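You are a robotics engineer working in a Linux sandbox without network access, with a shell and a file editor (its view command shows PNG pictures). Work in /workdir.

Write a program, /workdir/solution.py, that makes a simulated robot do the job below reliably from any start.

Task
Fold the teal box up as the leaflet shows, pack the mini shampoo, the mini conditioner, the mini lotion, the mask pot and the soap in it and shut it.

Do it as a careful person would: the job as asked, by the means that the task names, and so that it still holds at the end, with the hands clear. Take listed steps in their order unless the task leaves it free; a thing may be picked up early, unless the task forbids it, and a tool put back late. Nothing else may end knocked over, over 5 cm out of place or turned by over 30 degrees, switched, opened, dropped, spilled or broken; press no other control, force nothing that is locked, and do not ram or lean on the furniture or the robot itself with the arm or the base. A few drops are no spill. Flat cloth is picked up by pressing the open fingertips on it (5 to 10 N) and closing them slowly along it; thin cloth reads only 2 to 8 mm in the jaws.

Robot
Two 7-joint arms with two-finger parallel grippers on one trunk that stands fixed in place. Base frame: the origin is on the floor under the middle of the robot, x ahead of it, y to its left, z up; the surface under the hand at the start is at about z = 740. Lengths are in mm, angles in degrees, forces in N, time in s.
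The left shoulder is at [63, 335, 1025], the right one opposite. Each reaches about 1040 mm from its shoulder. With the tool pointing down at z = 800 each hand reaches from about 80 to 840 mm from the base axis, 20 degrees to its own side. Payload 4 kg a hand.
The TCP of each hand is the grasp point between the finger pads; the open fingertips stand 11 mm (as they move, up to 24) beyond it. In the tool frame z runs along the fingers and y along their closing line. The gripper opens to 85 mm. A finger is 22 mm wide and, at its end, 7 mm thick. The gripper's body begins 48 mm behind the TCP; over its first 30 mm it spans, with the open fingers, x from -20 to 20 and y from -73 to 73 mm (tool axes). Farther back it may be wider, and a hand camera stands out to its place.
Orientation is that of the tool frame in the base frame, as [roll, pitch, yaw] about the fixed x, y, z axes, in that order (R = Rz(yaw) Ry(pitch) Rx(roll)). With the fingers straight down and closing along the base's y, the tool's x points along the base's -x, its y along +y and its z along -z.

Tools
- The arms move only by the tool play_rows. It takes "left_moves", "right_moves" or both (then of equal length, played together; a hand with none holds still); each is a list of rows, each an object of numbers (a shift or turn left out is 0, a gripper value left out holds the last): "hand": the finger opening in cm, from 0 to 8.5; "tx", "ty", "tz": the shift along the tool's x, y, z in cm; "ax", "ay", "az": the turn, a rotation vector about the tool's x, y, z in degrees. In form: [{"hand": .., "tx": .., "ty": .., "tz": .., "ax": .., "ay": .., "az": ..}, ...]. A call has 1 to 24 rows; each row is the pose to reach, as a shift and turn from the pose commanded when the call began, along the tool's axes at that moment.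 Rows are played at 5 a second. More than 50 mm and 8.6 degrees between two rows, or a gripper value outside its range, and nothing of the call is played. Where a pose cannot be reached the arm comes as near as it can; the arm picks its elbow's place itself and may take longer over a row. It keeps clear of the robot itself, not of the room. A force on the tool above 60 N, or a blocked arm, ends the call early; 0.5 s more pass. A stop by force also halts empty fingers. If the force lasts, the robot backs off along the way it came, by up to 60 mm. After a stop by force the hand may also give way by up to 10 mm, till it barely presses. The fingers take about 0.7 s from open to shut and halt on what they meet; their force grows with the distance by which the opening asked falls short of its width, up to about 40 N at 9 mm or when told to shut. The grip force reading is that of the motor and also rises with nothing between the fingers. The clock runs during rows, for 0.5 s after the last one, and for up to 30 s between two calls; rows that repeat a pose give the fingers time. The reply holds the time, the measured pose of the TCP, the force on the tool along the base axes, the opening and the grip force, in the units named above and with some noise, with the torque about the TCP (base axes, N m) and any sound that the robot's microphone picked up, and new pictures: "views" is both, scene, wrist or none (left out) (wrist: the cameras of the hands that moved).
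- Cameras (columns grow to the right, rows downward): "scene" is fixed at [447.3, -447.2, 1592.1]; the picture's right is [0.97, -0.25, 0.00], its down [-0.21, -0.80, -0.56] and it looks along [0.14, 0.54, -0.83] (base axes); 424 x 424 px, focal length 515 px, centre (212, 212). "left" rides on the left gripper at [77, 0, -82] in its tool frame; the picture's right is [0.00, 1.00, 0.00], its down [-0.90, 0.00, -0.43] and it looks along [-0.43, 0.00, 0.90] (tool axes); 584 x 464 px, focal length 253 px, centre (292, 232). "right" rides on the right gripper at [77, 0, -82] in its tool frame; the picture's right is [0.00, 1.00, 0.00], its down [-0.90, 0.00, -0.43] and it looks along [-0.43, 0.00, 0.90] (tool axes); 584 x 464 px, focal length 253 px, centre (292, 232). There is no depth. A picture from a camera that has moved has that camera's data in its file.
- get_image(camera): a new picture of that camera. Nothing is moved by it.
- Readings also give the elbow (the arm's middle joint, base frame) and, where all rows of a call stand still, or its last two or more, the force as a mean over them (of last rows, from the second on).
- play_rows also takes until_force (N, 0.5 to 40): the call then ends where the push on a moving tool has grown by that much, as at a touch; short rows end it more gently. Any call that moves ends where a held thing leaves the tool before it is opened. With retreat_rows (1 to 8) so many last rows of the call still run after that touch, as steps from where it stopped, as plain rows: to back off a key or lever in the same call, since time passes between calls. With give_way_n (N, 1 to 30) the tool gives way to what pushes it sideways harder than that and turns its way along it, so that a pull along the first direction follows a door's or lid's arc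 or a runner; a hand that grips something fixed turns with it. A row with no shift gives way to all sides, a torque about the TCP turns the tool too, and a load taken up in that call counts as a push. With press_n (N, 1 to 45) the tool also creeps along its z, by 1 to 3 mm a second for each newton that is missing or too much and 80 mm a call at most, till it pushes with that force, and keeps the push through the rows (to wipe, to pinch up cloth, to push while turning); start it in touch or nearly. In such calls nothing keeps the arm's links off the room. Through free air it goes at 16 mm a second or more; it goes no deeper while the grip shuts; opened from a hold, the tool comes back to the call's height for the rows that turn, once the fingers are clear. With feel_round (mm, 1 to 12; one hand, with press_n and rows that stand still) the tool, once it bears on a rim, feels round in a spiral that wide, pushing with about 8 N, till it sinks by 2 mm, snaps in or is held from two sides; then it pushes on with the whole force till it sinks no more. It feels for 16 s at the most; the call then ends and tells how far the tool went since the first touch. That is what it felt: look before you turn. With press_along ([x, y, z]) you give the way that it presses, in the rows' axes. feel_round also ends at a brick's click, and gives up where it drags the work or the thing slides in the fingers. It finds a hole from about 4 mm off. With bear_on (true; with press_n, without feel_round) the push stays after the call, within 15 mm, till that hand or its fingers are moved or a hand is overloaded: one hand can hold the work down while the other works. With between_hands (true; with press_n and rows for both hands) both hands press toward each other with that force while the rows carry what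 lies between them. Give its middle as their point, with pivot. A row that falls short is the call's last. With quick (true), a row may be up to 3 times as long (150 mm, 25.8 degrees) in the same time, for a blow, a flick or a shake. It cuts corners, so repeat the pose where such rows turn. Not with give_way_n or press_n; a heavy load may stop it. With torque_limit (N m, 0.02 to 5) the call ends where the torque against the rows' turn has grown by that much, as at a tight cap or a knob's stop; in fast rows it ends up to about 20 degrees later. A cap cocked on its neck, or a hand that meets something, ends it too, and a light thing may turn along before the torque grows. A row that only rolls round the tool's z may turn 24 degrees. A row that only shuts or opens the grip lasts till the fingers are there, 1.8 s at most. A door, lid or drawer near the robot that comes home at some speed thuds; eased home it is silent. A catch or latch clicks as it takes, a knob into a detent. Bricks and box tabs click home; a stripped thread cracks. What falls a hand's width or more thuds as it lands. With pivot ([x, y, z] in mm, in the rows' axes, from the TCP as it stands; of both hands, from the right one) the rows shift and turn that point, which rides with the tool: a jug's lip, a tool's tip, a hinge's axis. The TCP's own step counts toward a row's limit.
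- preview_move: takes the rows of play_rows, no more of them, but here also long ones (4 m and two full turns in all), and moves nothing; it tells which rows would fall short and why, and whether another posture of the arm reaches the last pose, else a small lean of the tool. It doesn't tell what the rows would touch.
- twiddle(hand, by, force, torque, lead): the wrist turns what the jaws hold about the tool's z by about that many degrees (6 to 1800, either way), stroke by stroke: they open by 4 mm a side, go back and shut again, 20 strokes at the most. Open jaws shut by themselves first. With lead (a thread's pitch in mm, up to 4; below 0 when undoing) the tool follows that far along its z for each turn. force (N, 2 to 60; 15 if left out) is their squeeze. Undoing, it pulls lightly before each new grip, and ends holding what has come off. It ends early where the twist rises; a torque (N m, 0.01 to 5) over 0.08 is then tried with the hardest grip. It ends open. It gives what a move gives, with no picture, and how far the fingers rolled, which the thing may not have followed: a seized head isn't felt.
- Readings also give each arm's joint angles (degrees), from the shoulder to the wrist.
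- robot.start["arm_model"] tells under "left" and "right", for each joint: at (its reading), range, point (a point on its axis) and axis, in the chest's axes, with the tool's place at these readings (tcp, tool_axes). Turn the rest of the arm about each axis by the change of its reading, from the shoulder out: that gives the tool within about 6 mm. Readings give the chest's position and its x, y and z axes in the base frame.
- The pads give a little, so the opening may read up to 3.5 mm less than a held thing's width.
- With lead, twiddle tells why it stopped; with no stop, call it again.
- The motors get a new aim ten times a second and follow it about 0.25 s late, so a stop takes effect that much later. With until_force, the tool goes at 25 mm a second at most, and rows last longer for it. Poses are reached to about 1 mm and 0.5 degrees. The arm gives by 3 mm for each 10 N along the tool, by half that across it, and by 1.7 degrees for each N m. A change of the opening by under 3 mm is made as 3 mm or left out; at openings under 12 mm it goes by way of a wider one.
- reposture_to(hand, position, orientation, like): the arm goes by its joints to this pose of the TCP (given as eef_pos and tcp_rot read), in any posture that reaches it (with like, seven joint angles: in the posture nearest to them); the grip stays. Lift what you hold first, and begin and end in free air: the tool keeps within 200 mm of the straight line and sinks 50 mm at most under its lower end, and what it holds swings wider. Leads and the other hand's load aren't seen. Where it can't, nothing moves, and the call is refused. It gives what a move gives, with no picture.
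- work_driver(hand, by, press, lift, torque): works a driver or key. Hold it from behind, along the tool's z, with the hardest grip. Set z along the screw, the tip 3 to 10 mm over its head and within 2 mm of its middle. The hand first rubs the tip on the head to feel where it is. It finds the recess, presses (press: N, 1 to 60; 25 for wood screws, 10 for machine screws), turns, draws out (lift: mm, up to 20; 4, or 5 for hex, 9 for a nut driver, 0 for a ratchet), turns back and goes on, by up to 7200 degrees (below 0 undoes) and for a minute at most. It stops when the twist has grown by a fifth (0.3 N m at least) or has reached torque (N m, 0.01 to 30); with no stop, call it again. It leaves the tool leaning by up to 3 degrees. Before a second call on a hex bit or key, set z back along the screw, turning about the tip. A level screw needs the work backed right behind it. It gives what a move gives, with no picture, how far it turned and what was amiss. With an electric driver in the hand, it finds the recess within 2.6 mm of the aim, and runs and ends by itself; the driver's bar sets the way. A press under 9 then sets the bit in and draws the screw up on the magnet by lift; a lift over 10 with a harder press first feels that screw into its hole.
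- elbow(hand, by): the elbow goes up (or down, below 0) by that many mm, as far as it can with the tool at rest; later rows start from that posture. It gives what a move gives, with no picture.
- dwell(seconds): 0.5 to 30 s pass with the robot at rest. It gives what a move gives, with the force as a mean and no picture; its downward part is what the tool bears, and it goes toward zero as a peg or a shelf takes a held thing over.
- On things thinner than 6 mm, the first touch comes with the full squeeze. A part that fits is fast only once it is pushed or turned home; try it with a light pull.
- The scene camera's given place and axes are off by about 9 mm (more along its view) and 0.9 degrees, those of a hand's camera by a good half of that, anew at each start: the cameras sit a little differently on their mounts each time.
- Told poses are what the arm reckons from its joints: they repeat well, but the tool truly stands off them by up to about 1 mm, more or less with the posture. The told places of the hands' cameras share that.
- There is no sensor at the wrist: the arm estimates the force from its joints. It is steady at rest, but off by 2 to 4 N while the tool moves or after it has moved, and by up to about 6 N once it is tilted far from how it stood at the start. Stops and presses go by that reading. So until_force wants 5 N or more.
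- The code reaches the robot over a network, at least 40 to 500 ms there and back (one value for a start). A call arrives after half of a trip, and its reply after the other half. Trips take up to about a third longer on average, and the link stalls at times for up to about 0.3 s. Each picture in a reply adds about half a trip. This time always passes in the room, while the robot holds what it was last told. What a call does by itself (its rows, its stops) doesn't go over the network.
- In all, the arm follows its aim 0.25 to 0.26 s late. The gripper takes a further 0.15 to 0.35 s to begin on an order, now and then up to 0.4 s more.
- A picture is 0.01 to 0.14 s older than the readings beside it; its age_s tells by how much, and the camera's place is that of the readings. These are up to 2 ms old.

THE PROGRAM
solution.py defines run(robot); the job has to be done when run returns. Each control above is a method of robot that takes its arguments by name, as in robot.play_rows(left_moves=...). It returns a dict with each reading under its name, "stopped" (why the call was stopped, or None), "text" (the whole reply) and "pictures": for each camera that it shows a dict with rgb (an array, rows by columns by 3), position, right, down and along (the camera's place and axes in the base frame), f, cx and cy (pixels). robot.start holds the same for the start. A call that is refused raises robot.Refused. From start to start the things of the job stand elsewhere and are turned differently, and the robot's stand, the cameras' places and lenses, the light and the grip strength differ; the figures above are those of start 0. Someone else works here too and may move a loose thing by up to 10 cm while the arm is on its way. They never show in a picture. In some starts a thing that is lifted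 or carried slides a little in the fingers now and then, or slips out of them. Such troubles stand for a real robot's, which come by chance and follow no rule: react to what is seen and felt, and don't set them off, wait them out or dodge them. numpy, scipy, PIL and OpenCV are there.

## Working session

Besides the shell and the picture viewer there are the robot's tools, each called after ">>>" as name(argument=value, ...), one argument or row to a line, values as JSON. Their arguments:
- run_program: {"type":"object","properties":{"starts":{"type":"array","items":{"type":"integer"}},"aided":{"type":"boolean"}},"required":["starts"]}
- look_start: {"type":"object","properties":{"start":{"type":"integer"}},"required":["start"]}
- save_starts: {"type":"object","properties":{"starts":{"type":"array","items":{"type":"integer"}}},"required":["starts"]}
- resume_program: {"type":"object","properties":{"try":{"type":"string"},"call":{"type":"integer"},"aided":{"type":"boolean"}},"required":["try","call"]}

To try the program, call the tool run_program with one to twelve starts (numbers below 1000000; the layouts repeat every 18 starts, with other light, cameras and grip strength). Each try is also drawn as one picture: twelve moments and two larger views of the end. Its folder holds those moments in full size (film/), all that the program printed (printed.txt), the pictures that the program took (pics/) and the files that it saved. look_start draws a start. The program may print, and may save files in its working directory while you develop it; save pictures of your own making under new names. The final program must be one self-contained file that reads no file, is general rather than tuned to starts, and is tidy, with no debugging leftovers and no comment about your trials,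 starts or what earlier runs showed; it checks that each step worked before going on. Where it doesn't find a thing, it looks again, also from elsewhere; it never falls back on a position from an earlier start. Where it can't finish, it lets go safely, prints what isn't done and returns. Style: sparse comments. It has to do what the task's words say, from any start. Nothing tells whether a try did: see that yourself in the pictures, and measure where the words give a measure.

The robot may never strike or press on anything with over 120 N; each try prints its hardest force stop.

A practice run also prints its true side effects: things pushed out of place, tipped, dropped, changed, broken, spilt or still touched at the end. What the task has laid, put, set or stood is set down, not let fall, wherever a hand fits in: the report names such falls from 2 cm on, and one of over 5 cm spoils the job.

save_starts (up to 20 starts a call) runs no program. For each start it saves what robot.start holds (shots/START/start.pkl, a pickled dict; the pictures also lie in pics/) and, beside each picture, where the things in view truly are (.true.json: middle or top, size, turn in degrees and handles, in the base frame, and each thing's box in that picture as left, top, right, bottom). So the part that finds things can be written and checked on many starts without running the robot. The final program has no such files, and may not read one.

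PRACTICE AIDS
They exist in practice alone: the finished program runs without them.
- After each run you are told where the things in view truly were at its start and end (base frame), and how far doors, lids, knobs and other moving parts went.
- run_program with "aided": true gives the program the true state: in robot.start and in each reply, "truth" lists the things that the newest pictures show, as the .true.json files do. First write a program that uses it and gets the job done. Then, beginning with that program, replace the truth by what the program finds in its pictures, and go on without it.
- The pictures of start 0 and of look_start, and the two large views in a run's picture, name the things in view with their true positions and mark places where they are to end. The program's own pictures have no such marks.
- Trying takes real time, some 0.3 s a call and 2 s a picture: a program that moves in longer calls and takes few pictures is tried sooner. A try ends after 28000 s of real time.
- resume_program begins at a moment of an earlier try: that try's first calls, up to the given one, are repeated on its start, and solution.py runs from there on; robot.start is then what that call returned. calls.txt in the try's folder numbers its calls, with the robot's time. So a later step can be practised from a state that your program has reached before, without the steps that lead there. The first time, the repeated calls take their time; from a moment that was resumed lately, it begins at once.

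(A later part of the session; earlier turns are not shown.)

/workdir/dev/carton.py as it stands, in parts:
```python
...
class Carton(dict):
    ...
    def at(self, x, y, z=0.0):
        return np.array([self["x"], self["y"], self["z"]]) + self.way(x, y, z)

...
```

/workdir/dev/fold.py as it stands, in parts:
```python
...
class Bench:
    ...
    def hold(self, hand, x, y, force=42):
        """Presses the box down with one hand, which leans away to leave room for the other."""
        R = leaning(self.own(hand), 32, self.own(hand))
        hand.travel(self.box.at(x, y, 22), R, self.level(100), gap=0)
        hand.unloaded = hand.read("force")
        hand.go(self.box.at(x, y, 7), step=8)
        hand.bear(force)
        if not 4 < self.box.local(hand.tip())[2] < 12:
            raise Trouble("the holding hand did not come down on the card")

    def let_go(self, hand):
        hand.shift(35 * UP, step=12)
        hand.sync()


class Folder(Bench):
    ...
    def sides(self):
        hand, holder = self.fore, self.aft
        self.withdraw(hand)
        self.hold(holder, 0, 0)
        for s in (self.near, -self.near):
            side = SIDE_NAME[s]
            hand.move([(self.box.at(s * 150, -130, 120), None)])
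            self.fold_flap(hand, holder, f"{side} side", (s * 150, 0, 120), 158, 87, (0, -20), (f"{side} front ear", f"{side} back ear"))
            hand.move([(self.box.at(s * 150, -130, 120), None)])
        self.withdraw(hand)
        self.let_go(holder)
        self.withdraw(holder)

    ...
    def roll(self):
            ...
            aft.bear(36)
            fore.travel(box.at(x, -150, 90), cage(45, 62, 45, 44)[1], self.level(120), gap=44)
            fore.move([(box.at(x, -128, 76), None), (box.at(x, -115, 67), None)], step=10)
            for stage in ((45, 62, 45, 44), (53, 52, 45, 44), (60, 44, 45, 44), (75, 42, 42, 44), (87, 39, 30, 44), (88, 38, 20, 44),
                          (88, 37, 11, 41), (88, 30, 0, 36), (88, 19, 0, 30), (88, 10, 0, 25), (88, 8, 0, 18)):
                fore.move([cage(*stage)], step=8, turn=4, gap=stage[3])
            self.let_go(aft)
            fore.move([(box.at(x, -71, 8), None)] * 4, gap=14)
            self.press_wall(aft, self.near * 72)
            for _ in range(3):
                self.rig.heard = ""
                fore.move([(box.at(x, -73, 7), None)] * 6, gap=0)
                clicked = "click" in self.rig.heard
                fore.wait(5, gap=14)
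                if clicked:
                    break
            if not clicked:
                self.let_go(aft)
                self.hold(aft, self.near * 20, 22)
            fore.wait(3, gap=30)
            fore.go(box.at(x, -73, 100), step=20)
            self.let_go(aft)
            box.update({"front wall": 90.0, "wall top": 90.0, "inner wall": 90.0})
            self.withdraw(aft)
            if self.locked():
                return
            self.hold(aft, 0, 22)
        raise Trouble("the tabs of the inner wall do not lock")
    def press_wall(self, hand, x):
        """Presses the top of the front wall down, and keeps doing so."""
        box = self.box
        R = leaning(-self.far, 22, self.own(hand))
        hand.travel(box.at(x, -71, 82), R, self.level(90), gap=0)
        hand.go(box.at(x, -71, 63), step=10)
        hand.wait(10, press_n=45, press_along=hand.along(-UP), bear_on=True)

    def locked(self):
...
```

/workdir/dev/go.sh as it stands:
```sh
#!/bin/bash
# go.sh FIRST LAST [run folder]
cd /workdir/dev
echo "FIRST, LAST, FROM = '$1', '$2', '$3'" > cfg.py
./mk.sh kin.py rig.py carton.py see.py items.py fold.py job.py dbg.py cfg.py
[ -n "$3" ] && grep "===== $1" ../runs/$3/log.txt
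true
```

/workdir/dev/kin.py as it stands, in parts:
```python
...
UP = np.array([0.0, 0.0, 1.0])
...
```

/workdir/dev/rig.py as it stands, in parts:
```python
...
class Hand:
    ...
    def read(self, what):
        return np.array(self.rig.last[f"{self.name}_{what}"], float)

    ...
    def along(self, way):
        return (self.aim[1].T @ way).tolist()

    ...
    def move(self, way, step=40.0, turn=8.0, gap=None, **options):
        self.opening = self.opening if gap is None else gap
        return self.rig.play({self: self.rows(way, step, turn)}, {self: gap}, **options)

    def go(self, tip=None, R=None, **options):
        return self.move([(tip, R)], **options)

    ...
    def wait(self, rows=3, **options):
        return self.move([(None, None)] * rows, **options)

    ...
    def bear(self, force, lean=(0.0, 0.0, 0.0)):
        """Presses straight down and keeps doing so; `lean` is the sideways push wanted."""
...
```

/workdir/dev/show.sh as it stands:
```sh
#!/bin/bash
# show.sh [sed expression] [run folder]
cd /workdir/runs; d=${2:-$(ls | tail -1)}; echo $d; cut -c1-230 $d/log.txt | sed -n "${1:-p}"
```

```bash
cd /workdir/dev; ./show.sh '14,$p'
```

```text
053_start8
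238 t405 roll:991 L(-60,-62,22)g30 r(-1,25,9)F(-2,2,35) fw=90 wt=8 iw=139
239 t406 roll:991 L(-61,-62,16)F(1,2,8)g26 r(-1,25,9)F(-3,2,35) wt=14
240 t407 roll:991 L(-61,-63,13)F(2,7,4)g23 r(-1,25,9)F(-2,2,36) wt=23 iw=135 ls=90
241 t408 roll>let_go:821 R(4,28,25) wt=28 iw=133 y=67
242 t410 roll:993 L(-61,-69,11)F(3,1,6)g18 wt=36 iw=130 rs=90
243 t413 press_wall>travel:199 R(72,-71,82) wt=41 iw=128
244 t414 roll>press_wall:1020 R(73,-71,63) 
245 t417 roll>press_wall:1021 R(73,-77,56)F(7,7,42) wt=70 iw=107 y=69 tilt=7
246 t419 roll:997 L(-62,-74,8)g10 r(72,-72,56)F(8,12,44) wt=73 tilt=2
247 t421 roll:999 L(-60,-76,5)g15 r(72,-78,53)F(6,6,44) HEARD:click, click wt=95 iw=86 tilt=8
248 t423 roll:997 L(-61,-74,6)g11 r(71,-74,54)F(6,11,46) tilt=3
249 t425 roll:999 L(-61,-76,6)F(-2,-4,-1)g15 r(71,-79,53)F(4,6,43) tilt=8
250 t427 roll:997 L(-60,-74,6)g11 r(71,-75,54)F(5,11,47) tilt=2
251 t429 roll:999 L(-61,-75,5)g15 r(70,-79,53)F(3,5,43) tilt=7
252 t430 roll>let_go:821 R(72,-72,61) wt=94 tilt=0
253 t432 hold>travel:199 R(20,22,23) 
254 t433 roll>hold:815 R(20,22,9)F(-1,1,5) 
255 t435 hold>bear:215 R(20,22,8)F(5,7,41) 
256 t436 hold>bear:220 R(20,22,8)F(0,3,40) 
257 t437 hold>bear:220 R(20,22,8)F(-0,1,42) 
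258 t438 roll:1005 L(-60,-73,8)g30 r(20,22,8)F(-0,1,42) 
259 t440 roll:1006 L(-60,-73,100)g30 r(20,22,8)F(-0,1,41) 
260 t442 roll>let_go:821 R(23,25,23) x=453 y=66
261 t444 withdraw>travel:199 R(1,211,131) 
262 t447 locked>travel:199 L(-0,-70,150) 
   264 SEE ok 224/248 0.1s err(-1,1,-0) iw=90/86 
===== lid_flaps after call 264
265 t449 lid_flaps>travel:199 R(1,331,119) 
266 t450 travel>settle:162 R(0,330,121) 
   268 SEE ok 185/198 0.1s err(-1,0,-0) iw=90/86 
269 t453 hold>travel:199 L(1,175,23) 
270 t454 lid_flaps>hold:815 L(1,175,8) 
271 t456 hold>bear:215 L(1,176,8)F(9,-11,38) 
272 t456 hold>bear:220 L(1,176,8)F(5,-2,40) 
273 t458 hold>bear:220 L(1,176,8)F(2,0,41) 
274 t460 lid_flaps:1041 l(1,176,8)F(2,0,41) R(140,319,121) 
275 t462 inspect>travel:199 l(1,176,8)F(2,0,41) R(139,204,120) 
   276 SEE ok 58/59 0.1s err(-0,1,-0) iw=90/86 
277 t463 fold_flap>bear:215 L(1,177,8)F(3,-1,44) 
278 t464 fold_flap>bear:220 L(1,177,8)F(-1,0,43) 
279 t465 fold_flap>bear:220 L(1,177,8)F(-4,0,44) 
280 t466 fold_flap>bear:220 L(1,177,8)F(-6,2,43) 
281 t468 fold_flap>prise:832 l(1,177,8)F(-6,2,43) R(170,202,12) 
282 t470 fold_flap>prise:833 l(1,177,8)F(-6,2,43) R(162,201,0)F(6,0,9) 
283 t471 fold_flap>prise:835 l(1,177,8)F(-6,2,43) R(158,202,0)F(23,-5,12) 
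284 t475 fold_flap>prise:837 l(-2,177,8)F(-8,3,42) R(134,204,36)F(16,1,19) rlw=60
285 t477 fold_flap>prise:838 l(-2,177,8)F(-8,2,42) R(167,202,30) rlw=27
286 t478 inspect>travel:199 l(-2,177,8)F(-8,2,42) R(140,205,120) 
   287 SEE ok 61/65 0.1s err(-1,1,-0) iw=90/86 rlw=25/27 
288 t480 fold_flap>bear:215 L(0,177,8)F(-8,3,40) 
289 t481 fold_flap>bear:220 L(0,177,8)F(-4,-1,41) 
290 t482 fold_flap>bear:220 L(0,177,8)F(-2,-1,42) 
291 t483 fold_flap>bear:220 L(0,177,8)F(-2,1,40) 
292 t485 fold_flap>bend:847 l(0,177,8)F(-2,1,40) R(174,218,3) 
293 t489 fold_flap>bend:848 l(0,177,8)F(-2,1,40) R(91,219,13)F(4,-0,4) rlw=156
294 t493 fold_flap>bend:849 l(0,177,8)F(-2,1,40) 
295 t495 fold_flap>bend:850 l(0,177,8)F(-2,1,40) R(148,218,24) rlw=89
296 t497 inspect>travel:199 l(0,177,8)F(-2,1,40) R(140,205,120) 
   297 SEE ok 81/87 0.2s err(1,1,-1) iw=90/86 rlw=88/89 
298 t499 lid_flaps:1043 l(2,177,8)F(-2,1,40) R(140,320,120) 
299 t501 lid_flaps:1041 l(2,177,8)F(-2,1,40) R(-140,320,119) 
300 t503 inspect>travel:199 l(2,177,8)F(-2,1,40) R(-141,207,120) 
301 t504 travel>settle:162 l(2,177,8)F(-2,1,40) R(-139,204,119) 
302 t505 travel>settle:162 l(2,177,8)F(-2,1,40) R(-140,205,121) 
   303 SEE ok 60/62 0.1s err(0,2,-0) iw=90/86 
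304 t507 fold_flap>bear:215 L(1,177,8)F(-1,-1,45) 
305 t508 fold_flap>bear:220 L(1,177,8)F(4,-3,45) 
306 t508 fold_flap>bear:220 L(1,177,8)F(4,-1,45) 
307 t510 fold_flap>bear:220 L(1,177,8)F(6,-0,45) 
308 t511 fold_flap>prise:832 l(1,177,8)F(6,-0,45) R(-171,203,12) 
309 t512 fold_flap>prise:833 l(1,177,8)F(6,-0,45) R(-162,203,0)F(-4,0,3) 
310 t514 fold_flap>prise:835 l(1,177,8)F(6,-0,46) R(-159,203,3)F(-21,-2,1) llw=4
311 t518 fold_flap>prise:837 l(1,177,8)F(6,-0,45) R(-121,203,43)F(-7,3,17) llw=86
312 t519 fold_flap>prise:838 l(1,177,8)F(6,-0,45) R(-155,202,30) llw=41
313 t521 inspect>travel:199 l(1,177,8)F(6,-0,45) R(-140,205,121) 
   314 SEE ok 57/59 0.1s err(0,2,-1) iw=90/86 llw=39/41 
315 t522 fold_flap>bear:215 L(1,178,8)F(5,1,40) 
316 t523 fold_flap>bear:220 L(1,178,8)F(3,1,39) 
317 t525 fold_flap>bend:847 l(1,178,8)F(3,1,39) R(-169,218,10) 
318 t529 fold_flap>bend:848 l(1,178,8)F(3,1,39) R(-91,218,15)F(-6,-0,4) llw=155
319 t533 fold_flap>bend:849 l(1,177,8)F(3,1,39) 
320 t536 fold_flap>bend:850 l(1,177,8)F(3,0,39) R(-148,219,22) llw=89
321 t537 inspect>travel:199 l(1,177,8)F(3,0,40) R(-140,205,121) 
   322 SEE ok 83/90 0.2s err(-1,2,-0) iw=90/86 llw=88/89 
323 t539 lid_flaps:1043 l(0,177,8)F(3,0,40) R(-139,319,120) 
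324 t542 lid_flaps>travel:199 l(0,177,8)F(3,0,40) R(39,301,120) 
325 t543 inspect>travel:199 l(0,177,8)F(3,1,39) R(40,300,120) 
   326 SEE ok 74/76 0.1s err(0,2,-1)  
327 t544 fold_flap>bear:215 L(1,177,8)F(4,-1,45) 
328 t545 fold_flap>bear:220 L(1,177,8)F(3,-5,43) 
329 t546 fold_flap>bear:220 L(1,177,8)F(3,-7,46) 
330 t548 fold_flap>prise:832 l(1,177,8)F(3,-7,46) R(-1,331,12) 
331 t549 fold_flap>prise:833 l(1,177,8)F(3,-7,46) R(-1,323,0)F(-1,6,6) 
332 t551 fold_flap>prise:835 l(1,177,8)F(3,-7,46) R(-1,320,0)F(-1,23,7) 
333 t554 fold_flap>prise:837 l(1,177,8)F(3,-7,45) R(-1,297,37)F(2,16,15) lf=61
334 t556 fold_flap>prise:838 l(1,177,8)F(3,-7,46) R(-0,331,31) lf=28
335 t557 inspect>travel:199 l(1,177,8)F(3,-7,45) R(40,300,120) 
   336 SEE ok 73/75 0.2s err(-1,3,-1) lf=23/28 
337 t559 fold_flap>bear:215 L(0,178,8)F(1,-5,38) 
338 t560 fold_flap>bear:220 L(0,178,8)F(1,-2,39) 
339 t562 fold_flap>bend:847 l(0,178,8)F(1,-2,39) R(-1,334,4) 
340 t565 fold_flap>bend:848 l(0,178,8)F(1,-2,39) R(-0,273,25)F(-1,6,0) lf=113
341 t569 fold_flap>bend:849 l(0,178,8)F(1,-2,39) 
342 t571 fold_flap>bend:850 l(0,178,8)F(1,-2,40) R(-0,320,16) lf=64
343 t573 inspect>travel:199 l(0,178,8)F(1,-2,39) R(39,301,119) 
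344 t574 travel>settle:162 l(0,178,8)F(1,-2,39) R(39,300,120) 
   345 SEE ok 69/72 0.2s err(-1,2,-1) lf=62/64 
346 t575 lid_flaps:1047 l(1,178,8)F(1,-2,40) R(-0,330,129) 
347 t576 lid_flaps>let_go:821 L(7,173,18) x=451 y=70
===== back_wall after call 347
348 t578 hold>travel:199 L(-25,23,22) 
349 t580 back_wall>hold:815 L(-26,23,9)F(2,-2,4) 
350 t581 hold>bear:215 L(-25,23,8)F(9,-9,42) 
351 t582 hold>bear:220 L(-25,23,8)F(5,-2,40) 
352 t583 hold>bear:220 L(-25,23,8)F(4,-2,42) 
353 t585 inspect>travel:199 l(-25,23,8)F(4,-2,42) R(90,220,149) 
   354 SEE ok 87/95 0.1s err(-0,2,0)  
355 t589 back_wall>travel:199 l(-28,26,8)F(4,-2,42) R(112,221,56)F(-3,-0,4)g30 
356 t590 travel>settle:162 l(-28,26,8)F(4,-2,41) R(113,221,57)g30 
357 t591 back_wall:1059 l(-28,26,8)F(4,-2,41) R(113,177,17)g30 
358 t593 back_wall:1060 l(-28,27,8)F(4,-2,42) R(111,176,17)g3 
359 t597 back_wall:1063 l(-28,27,8)F(4,-2,41) R(111,95,99)F(-4,4,-5)g3 bw=71 rbe=89
360 t600 back_wall:1064 l(-28,27,8)F(4,-2,42) r(112,94,99)F(-4,3,-5)g3 
361 t602 back_wall:1065 l(-28,27,8)F(4,-3,42) R(112,152,68)g3 bw=33
362 t604 back_wall:1066 l(-28,27,8)F(3,-1,41) R(113,153,68)g30 bw=30
363 t605 back_wall:1067 l(-28,27,8)F(3,-1,41) R(112,170,146)g30 
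364 t610 back_wall>travel:199 l(-28,27,8)F(3,-1,41) R(8,198,209) 
365 t612 back_wall>travel:199 l(-28,27,8)F(3,-1,41) R(-1,200,210) 
   366 SEE ok 157/173 0.2s err(-1,3,0) bw=29/30 
367 t615 push_lid>travel:199 l(-29,28,8)F(2,-1,41) R(0,309,58) 
368 t620 back_wall>push_lid:1097 l(-29,28,8)F(2,-1,41) R(-0,88,51)F(-3,5,3) bw=90 l=3
369 t624 back_wall:1076 l(-29,27,8)F(2,-1,41) 
370 t627 back_wall:1077 l(-29,27,8)F(2,-1,41) R(-0,236,56)F(-4,-0,3) bw=41 l=0
371 t629 back_wall:1078 l(-29,27,8)F(3,-3,41) R(-1,304,57) 
372 t633 back_wall>travel:199 l(-29,27,8)F(2,-3,41) R(-1,201,229) 
373 t634 travel>settle:162 l(-29,27,8)F(2,-3,41) R(0,200,231) 
374 t635 back_wall>let_go:821 L(-25,24,22) x=449 y=72
375 t637 withdraw>travel:199 L(-1,-189,131) 
376 t638 travel>settle:162 L(0,-191,130) 
   378 SEE ok 179/237 0.4s err(-0,2,-1) bw=39/40 l=1/-0 
===== DONE 378 638.2
END fw=90 wt=93 iw=86 bw=40 lf=63 rs=90 rbe=88 rfe=90 rlw=89 ls=90 lbe=89 lfe=90 llw=89 x=449 y=72 yaw=179 z=740
```

```bash
cd /workdir/dev; python3 - <<'EOF'
s=open('fold.py').read()
s=s.replace('''            self.press_wall(aft, self.near * 72)
            for _ in range(3):
                self.rig.heard = ""
                fore.move([(box.at(x, -73, 7), None)] * 6, gap=0)
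                clicked = "click" in self.rig.heard
                fore.wait(5, gap=14)
                if clicked:
                    break
            if not clicked:
                self.let_go(aft)
''','''            self.rig.heard = ""
            self.press_wall(aft, self.near * 72)
            for _ in range(3):
                fore.move([(box.at(x, -73, 7), None)] * 6, gap=0)
                fore.wait(5, gap=14)
                if "click" in self.rig.heard:
                    break
            else:
                self.let_go(aft)
''')
s=s.replace('''        hand.go(box.at(x, -71, 63), step=10)
        hand.wait(10, press_n=45, press_along=hand.along(-UP), bear_on=True)
''','''        hand.unloaded = hand.read("force")
        hand.go(box.at(x, -71, 61), step=10)
        for force in (18, 32, 45):
            hand.bear(force, self.back * 3)
''')
s=s.replace('''(s * 150, 0, 120), 158, 87''','''(s * 150, 0, 120), 165, 87''')
open('fold.py','w').write(s)
EOF
./go.sh pack shut 053_start8
```

```text
(no output)
```

>>> resume_program(
  try="053_start8",
  call=378,
  aided=true,
)

```text
start 8: the program ran to its end; ended at 886 s after 160 calls; force stops 0; side effects: none; picture: runs/054_start8/film.png
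truly, at the start (base frame, mm): teal box middle [466.0, 74.0, 741.0], turned 177.0 degrees; mini shampoo middle [488.0, 313.0, 750.0], turned 100.0 degrees; teal box inside top [466.0, 72.0, 743.0], turned 177.0 degrees; mini conditioner middle [642.0, 406.0, 750.0], turned 118.0 degrees; mini lotion middle [642.0, -330.0, 750.0], turned 2.0 degrees; mask pot middle [451.0, 391.0, 751.0], turned 144.0 degrees; soap middle [347.0, -370.0, 750.0], turned -76.0 degrees; teal box left lid wing middle [587.0, -135.0, 741.0], turned to 0.0 degrees (shut 90.0, open 0.0); teal box lid middle [456.0, -125.0, 741.0], turned to 0.0 degrees (shut 90.0, open 0.0); teal box lid flap middle [451.0, -218.0, 741.0], turned to 0.0 degrees (shut 90.0, open 0.0); teal box inner wall middle [474.0, 233.0, 741.0], turned to -0.0 degrees (shut 90.0, open 0.0); teal box back wall middle [461.0, -29.0, 741.0], turned to -0.0 degrees (shut 90.0, open 0.0); teal box left back ear middle [603.0, -35.0, 741.0], turned to 0.0 degrees (shut 90.0, open 0.0); teal box wall top middle [473.0, 205.0, 741.0], turned to -0.0 degrees (shut 90.0, open 0.0); teal box front wall middle [471.0, 176.0, 741.0], turned to -0.0 degrees (shut 90.0, open 0.0); teal box right front ear middle [329.0, 183.0, 741.0], turned to -0.0 degrees (shut 90.0, open 0.0)
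truly, at the end (base frame, mm): teal box inside top [444.0, 75.0, 743.0], turned 179.0 degrees; teal box wall top middle [445.0, 151.0, 792.0], turned to 91.3 degrees (shut 90.0, open 0.0); teal box front wall middle [445.0, 154.0, 767.0], turned to 89.4 degrees (shut 90.0, open 0.0); teal box lid flap middle [445.0, 142.0, 767.0], turned to 85.5 degrees (shut 90.0, open 0.0); teal box lid middle [444.0, 70.0, 790.0], turned to 94.3 degrees (shut 90.0, open 0.0); teal box right side middle [328.0, 78.0, 767.0], turned to 90.2 degrees (shut 90.0, open 0.0); teal box right lid wing middle [332.0, 74.0, 771.0], turned to 88.5 degrees (shut 90.0, open 0.0); teal box left side middle [561.0, 76.0, 767.0], turned to 90.2 degrees (shut 90.0, open 0.0); teal box left lid wing middle [557.0, 71.0, 771.0], turned to 88.6 degrees (shut 90.0, open 0.0); teal box back wall middle [444.0, -1.0, 767.0], turned to 87.6 degrees (shut 90.0, open 0.0)
truly, parts that move: teal box left lid wing turns from 90 (shut) to 0 (open) degrees: 0 at the start, 0 to 89 on the way, 88.6 at the end; teal box lid turns from 90 (shut) to 0 (open) degrees: 0 at the start, -0.3 to 94.3 on the way, 94.3 at the end; teal box lid flap turns from 90 (shut) to 0 (open) degrees: 0 at the start, 0 to 113.6 on the way, 85.5 at the end; teal box inner wall turns from 90 (shut) to 0 (open) degrees: -0 at the start, -0 to 138.6 on the way, 88 at the end; teal box back wall turns from 90 (shut) to 0 (open) degrees: -0 at the start, -0.2 to 90.5 on the way, 87.6 at the end; teal box left back ear turns from 90 (shut) to 0 (open) degrees: 0 at the start, 0 to 90.1 on the way, 89.5 at the end; teal box wall top turns from 90 (shut) to 0 (open) degrees: -0 at the start, -0 to 95 on the way, 91.3 at the end; teal box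 front wall turns from 90 (shut) to 0 (open) degrees: -0 at the start, -0 to 90.6 on the way, 89.4 at the end
```

```bash
cd /workdir/dev; ./show.sh 'p' | grep -v "settle\|rest>travel" | cut -c1-150
```

```text
054_start8
===== pack after call 378
382 t649 approach>travel:199 L(-100,-263,99)g70 
   384 FIND mini shampoo 1.13 at(548,331,189) err(-2,1,0)
385 t651 pick>travel:199 L(-102,-261,100)g54 
386 t652 stow>pick:1244 L(-101,-262,34)g54 
387 t654 pick>touch:210 L(-101,-261,7)g54 
388 t656 stow>pick:1246 L(-101,-261,5)g34 
389 t657 pack>stow:1386 L(-101,-262,40)g34 shampoo(550,331,786,3)
390 t659 pack>stow:1387 L(-48,-135,77)g34 shampoo(493,208,823,2)
391 t661 pack>stow:1388 L(-57,35,77)g34 shampoo(496,37,823,2)
   393 SEE ok 158/189 0.2s err(-1,2,-1)  
396 t667 set_down>touch:210 L(-58,35,10)g34 shampoo(497,36,756,2)
397 t668 stow>set_down:1261 L(-59,35,11)g43 shampoo(498,38,753,2)
398 t670 stow>set_down:1262 L(-58,35,101)g43 
399 t672 pack>stow:1394 L(0,-5,135)g71 
   400 FIND mini shampoo 0.97 at(497,39,178) err(-1,1,0)
402 t677 approach>travel:199 L(-195,-345,101)g71 
   404 FIND mini conditioner 1.16 at(640,406,208) err(-2,0,0)
405 t680 pick>travel:199 L(-191,-342,100)g54 
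406 t681 stow>pick:1244 L(-190,-343,34)g54 
407 t683 pick>touch:210 L(-190,-343,7)g54 
408 t685 stow>pick:1246 L(-190,-343,4)g34 
409 t686 pack>stow:1386 L(-190,-343,40)g34 conditioner(642,407,786,0)
410 t690 pack>stow:1387 L(48,-136,76)g34 conditioner(397,210,823,0)
411 t692 pack>stow:1388 L(39,35,75)g34 conditioner(400,39,821,0)
   413 SEE ok 77/108 0.1s err(-0,2,-1)  
415 t696 set_down>touch:210 L(38,35,9)g34 conditioner(402,40,755,0)
416 t698 stow>set_down:1261 L(38,35,10)g43 
417 t700 stow>set_down:1262 L(37,35,99)g43 
418 t700 pack>stow:1394 L(-0,-5,135)g71 
   419 FIND mini conditioner 1.01 at(401,42,178) err(-1,2,0)
421 t707 approach>travel:199 R(-204,408,102)g70 
   424 FIND mini lotion 1.08 at(641,-332,92) err(-1,-2,0)
425 t710 pick>travel:199 R(-204,409,100)g54 
426 t712 stow>pick:1244 R(-205,409,34)g54 
427 t714 pick>touch:210 R(-204,409,6)g54 
428 t716 stow>pick:1246 R(-205,409,4)g34 
429 t717 pack>stow:1386 R(-205,409,40)g34 lotion(641,-330,787,0)
430 t721 pack>stow:1387 R(-141,55,77)g34 lotion(599,15,823,1)
431 t723 pack>stow:1388 R(-50,-22,77)g34 lotion(510,94,827,3)
   433 SEE ok 200/248 0.2s err(-1,-1,-0)  
435 t728 set_down>touch:210 R(-50,-23,9)g34 lotion(509,92,759,3)
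436 t729 stow>set_down:1261 R(-50,-24,11)g42 lotion(508,96,753,2)
437 t731 stow>set_down:1262 R(-49,-23,100)g42 
438 t732 pack>stow:1394 R(1,-5,135)g70 
   439 FIND mini lotion 1.02 at(507,97,0) err(-1,1,1)
442 t739 approach>travel:199 L(6,-322,100)g71 
   443 FIND mask pot 1.23 at(448,393,0) err(-3,2,0)
444 t740 pick>travel:199 L(7,-322,100)g63 
445 t742 stow>pick:1244 L(7,-322,34)g63 
446 t744 pick>touch:210 L(7,-322,7)g63 
447 t746 stow>pick:1246 L(7,-322,3)g42 
448 t747 pack>stow:1386 L(7,-322,40)g42 pot(451,392,788,0)
449 t749 pack>stow:1387 L(12,-135,77)g42 pot(443,206,825,0)
450 t751 pack>stow:1388 L(12,-21,76)g42 pot(439,92,824,0)
   452 SEE ok 74/94 0.2s err(-1,1,-1)  
455 t757 set_down>touch:210 L(12,-22,11)g42 pot(440,94,759,1)
456 t758 stow>set_down:1261 L(12,-22,12)g51 pot(440,94,754,0)
457 t760 stow>set_down:1262 L(11,-22,101)g51 
458 t762 pack>stow:1394 L(0,-5,135)g70 
   459 FIND mask pot 0.83 at(437,96,0) err(-3,2,0)
461 t768 approach>travel:199 R(88,445,100)g71 
   462 FIND soap 1.08 at(346,-369,103) err(-1,1,-1)
463 t770 pick>travel:199 R(88,445,99)g60 
464 t771 stow>pick:1244 R(88,445,33)g60 
465 t773 pick>touch:210 R(89,445,6)g60 
466 t775 stow>pick:1246 R(89,445,3)g40 
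467 t776 pack>stow:1386 R(88,444,39)g40 soap(346,-369,786,0)
468 t782 pack>stow:1387 R(-177,110,77)g40 soap(621,-42,824,0)
469 t783 pack>stow:1387 R(-140,55,77)g40 soap(586,13,824,0)
470 t785 pack>stow:1388 R(71,-21,77)g40 soap(377,96,824,0)
   472 SEE ok 132/162 0.2s err(-1,-1,-1)  
475 t791 set_down>touch:210 R(70,-22,10)g40 soap(379,96,757,0)
476 t792 stow>set_down:1261 R(70,-22,11)g49 soap(379,96,753,0)
477 t794 stow>set_down:1262 R(70,-22,100)g49 
478 t796 pack>stow:1394 R(-0,-5,136)g70 
   479 FIND soap 0.84 at(374,98,-4) err(-5,2,-2)
===== shut after call 482
   484 SEE ok 140/156 0.2s err(-1,-1,-1)  
485 t805 press_wall>travel:199 L(-0,-70,83) 
486 t806 shut>press_wall:1020 L(-0,-71,61) 
487 t807 press_wall>bear:215 L(-0,-70,54)F(6,-1,19) 
488 t808 press_wall>bear:220 L(-0,-70,54)F(4,-2,17) 
489 t810 press_wall>bear:215 L(-0,-70,54)F(6,-5,32) 
490 t811 press_wall>bear:220 L(-0,-70,54)F(5,-4,32) 
491 t812 press_wall>bear:220 L(-0,-70,54)F(2,-3,31) 
492 t813 press_wall>bear:215 L(-0,-70,54)F(5,-5,45) 
493 t814 press_wall>bear:220 L(-0,-70,54)F(3,-3,43) 
494 t815 shut>let_go:821 L(5,-73,67) x=445 y=74 shampoo(494,41,753,2) conditioner(398,42,753,2) lotion(504,98,753,2) pot(435,96,754,0) soap(375,97,753
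495 t816 inspect>travel:199 L(0,-109,150) 
   497 SEE ok 117/143 0.5s err(-1,-0,0) bw=38/39 lf=71/63 
498 t822 swing_lid>travel:199 L(1,-93,26) 
499 t823 shut>swing_lid:1431 L(1,-82,26) 
500 t828 push_lid>travel:199 R(1,315,36) 
503 t835 swing_lid>push_lid:1098 R(-1,117,144) bw=76 l=4
504 t838 swing_lid>push_lid:1098 R(-1,13,87)F(-2,4,4) bw=90 l=65 rbe=90 y=76 lotion(504,101,753,2)
505 t839 shut>swing_lid:1435 L(0,-123,26) 
506 t842 shut>tuck:1442 L(-1,-130,125)g42 
507 t843 shut>tuck:1443 L(0,-45,118)g42 
508 t845 shut>tuck:1444 L(0,-49,101)g42 
509 t846 shut>tuck:1447 R(-1,21,95) 
510 t847 shut>tuck:1448 R(-1,113,37) l=66
511 t849 shut>tuck:1449 R(-1,87,37) 
512 t850 shut>tuck:1452 L(0,-50,98)g42 l=68
513 t851 shut>tuck:1452 L(1,-50,93)g42 bw=88 l=72 lf=68
514 t852 shut>tuck:1452 L(1,-49,89)g42 l=74 lf=75
515 t853 shut>tuck:1452 L(1,-46,87)g42 lf=83
516 t854 shut>tuck:1452 L(1,-42,86)g43 bw=86 l=76 lf=93
517 t855 shut>tuck:1452 L(1,-43,80)g43 l=78 lf=95
518 t856 shut>tuck:1452 L(0,-44,74)g42 l=80
519 t857 shut>tuck:1452 L(1,-45,71)g42 lf=93
520 t858 shut>tuck:1456 L(1,-46,72)g42 
521 t858 shut>tuck:1456 L(1,-45,74)g42 
522 t859 shut>tuck:1456 L(0,-45,76)g42 pot(435,99,754,0)
523 t862 shut>tuck:1457 L(1,-63,50)g42 wt=91 iw=88 bw=88 l=94 lf=85 shampoo(494,44,753,2) soap(374,100,753,0)
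524 t867 shut>tuck:1458 
525 t868 shut>tuck:1459 R(-1,118,37) 
526 t870 shut>tuck:1461 L(1,-63,63)g42 
527 t871 shut>tuck:1462 L(1,-123,123)g42 
528 t874 withdraw>travel:199 L(1,-191,150) 
529 t876 withdraw>travel:199 R(-1,210,151) 
   532 SEE ok 80/130 0.4s err(-0,-1,1) bw=93/88 l=92/94 lf=90/86 
===== DONE 535 885.5
END fw=89 wt=91 iw=88 bw=88 l=94 lf=86 rs=90 rbe=90 rfe=90 rlw=88 ls=90 lbe=90 lfe=90 llw=89 x=444 y=77 yaw=179 z=740
```

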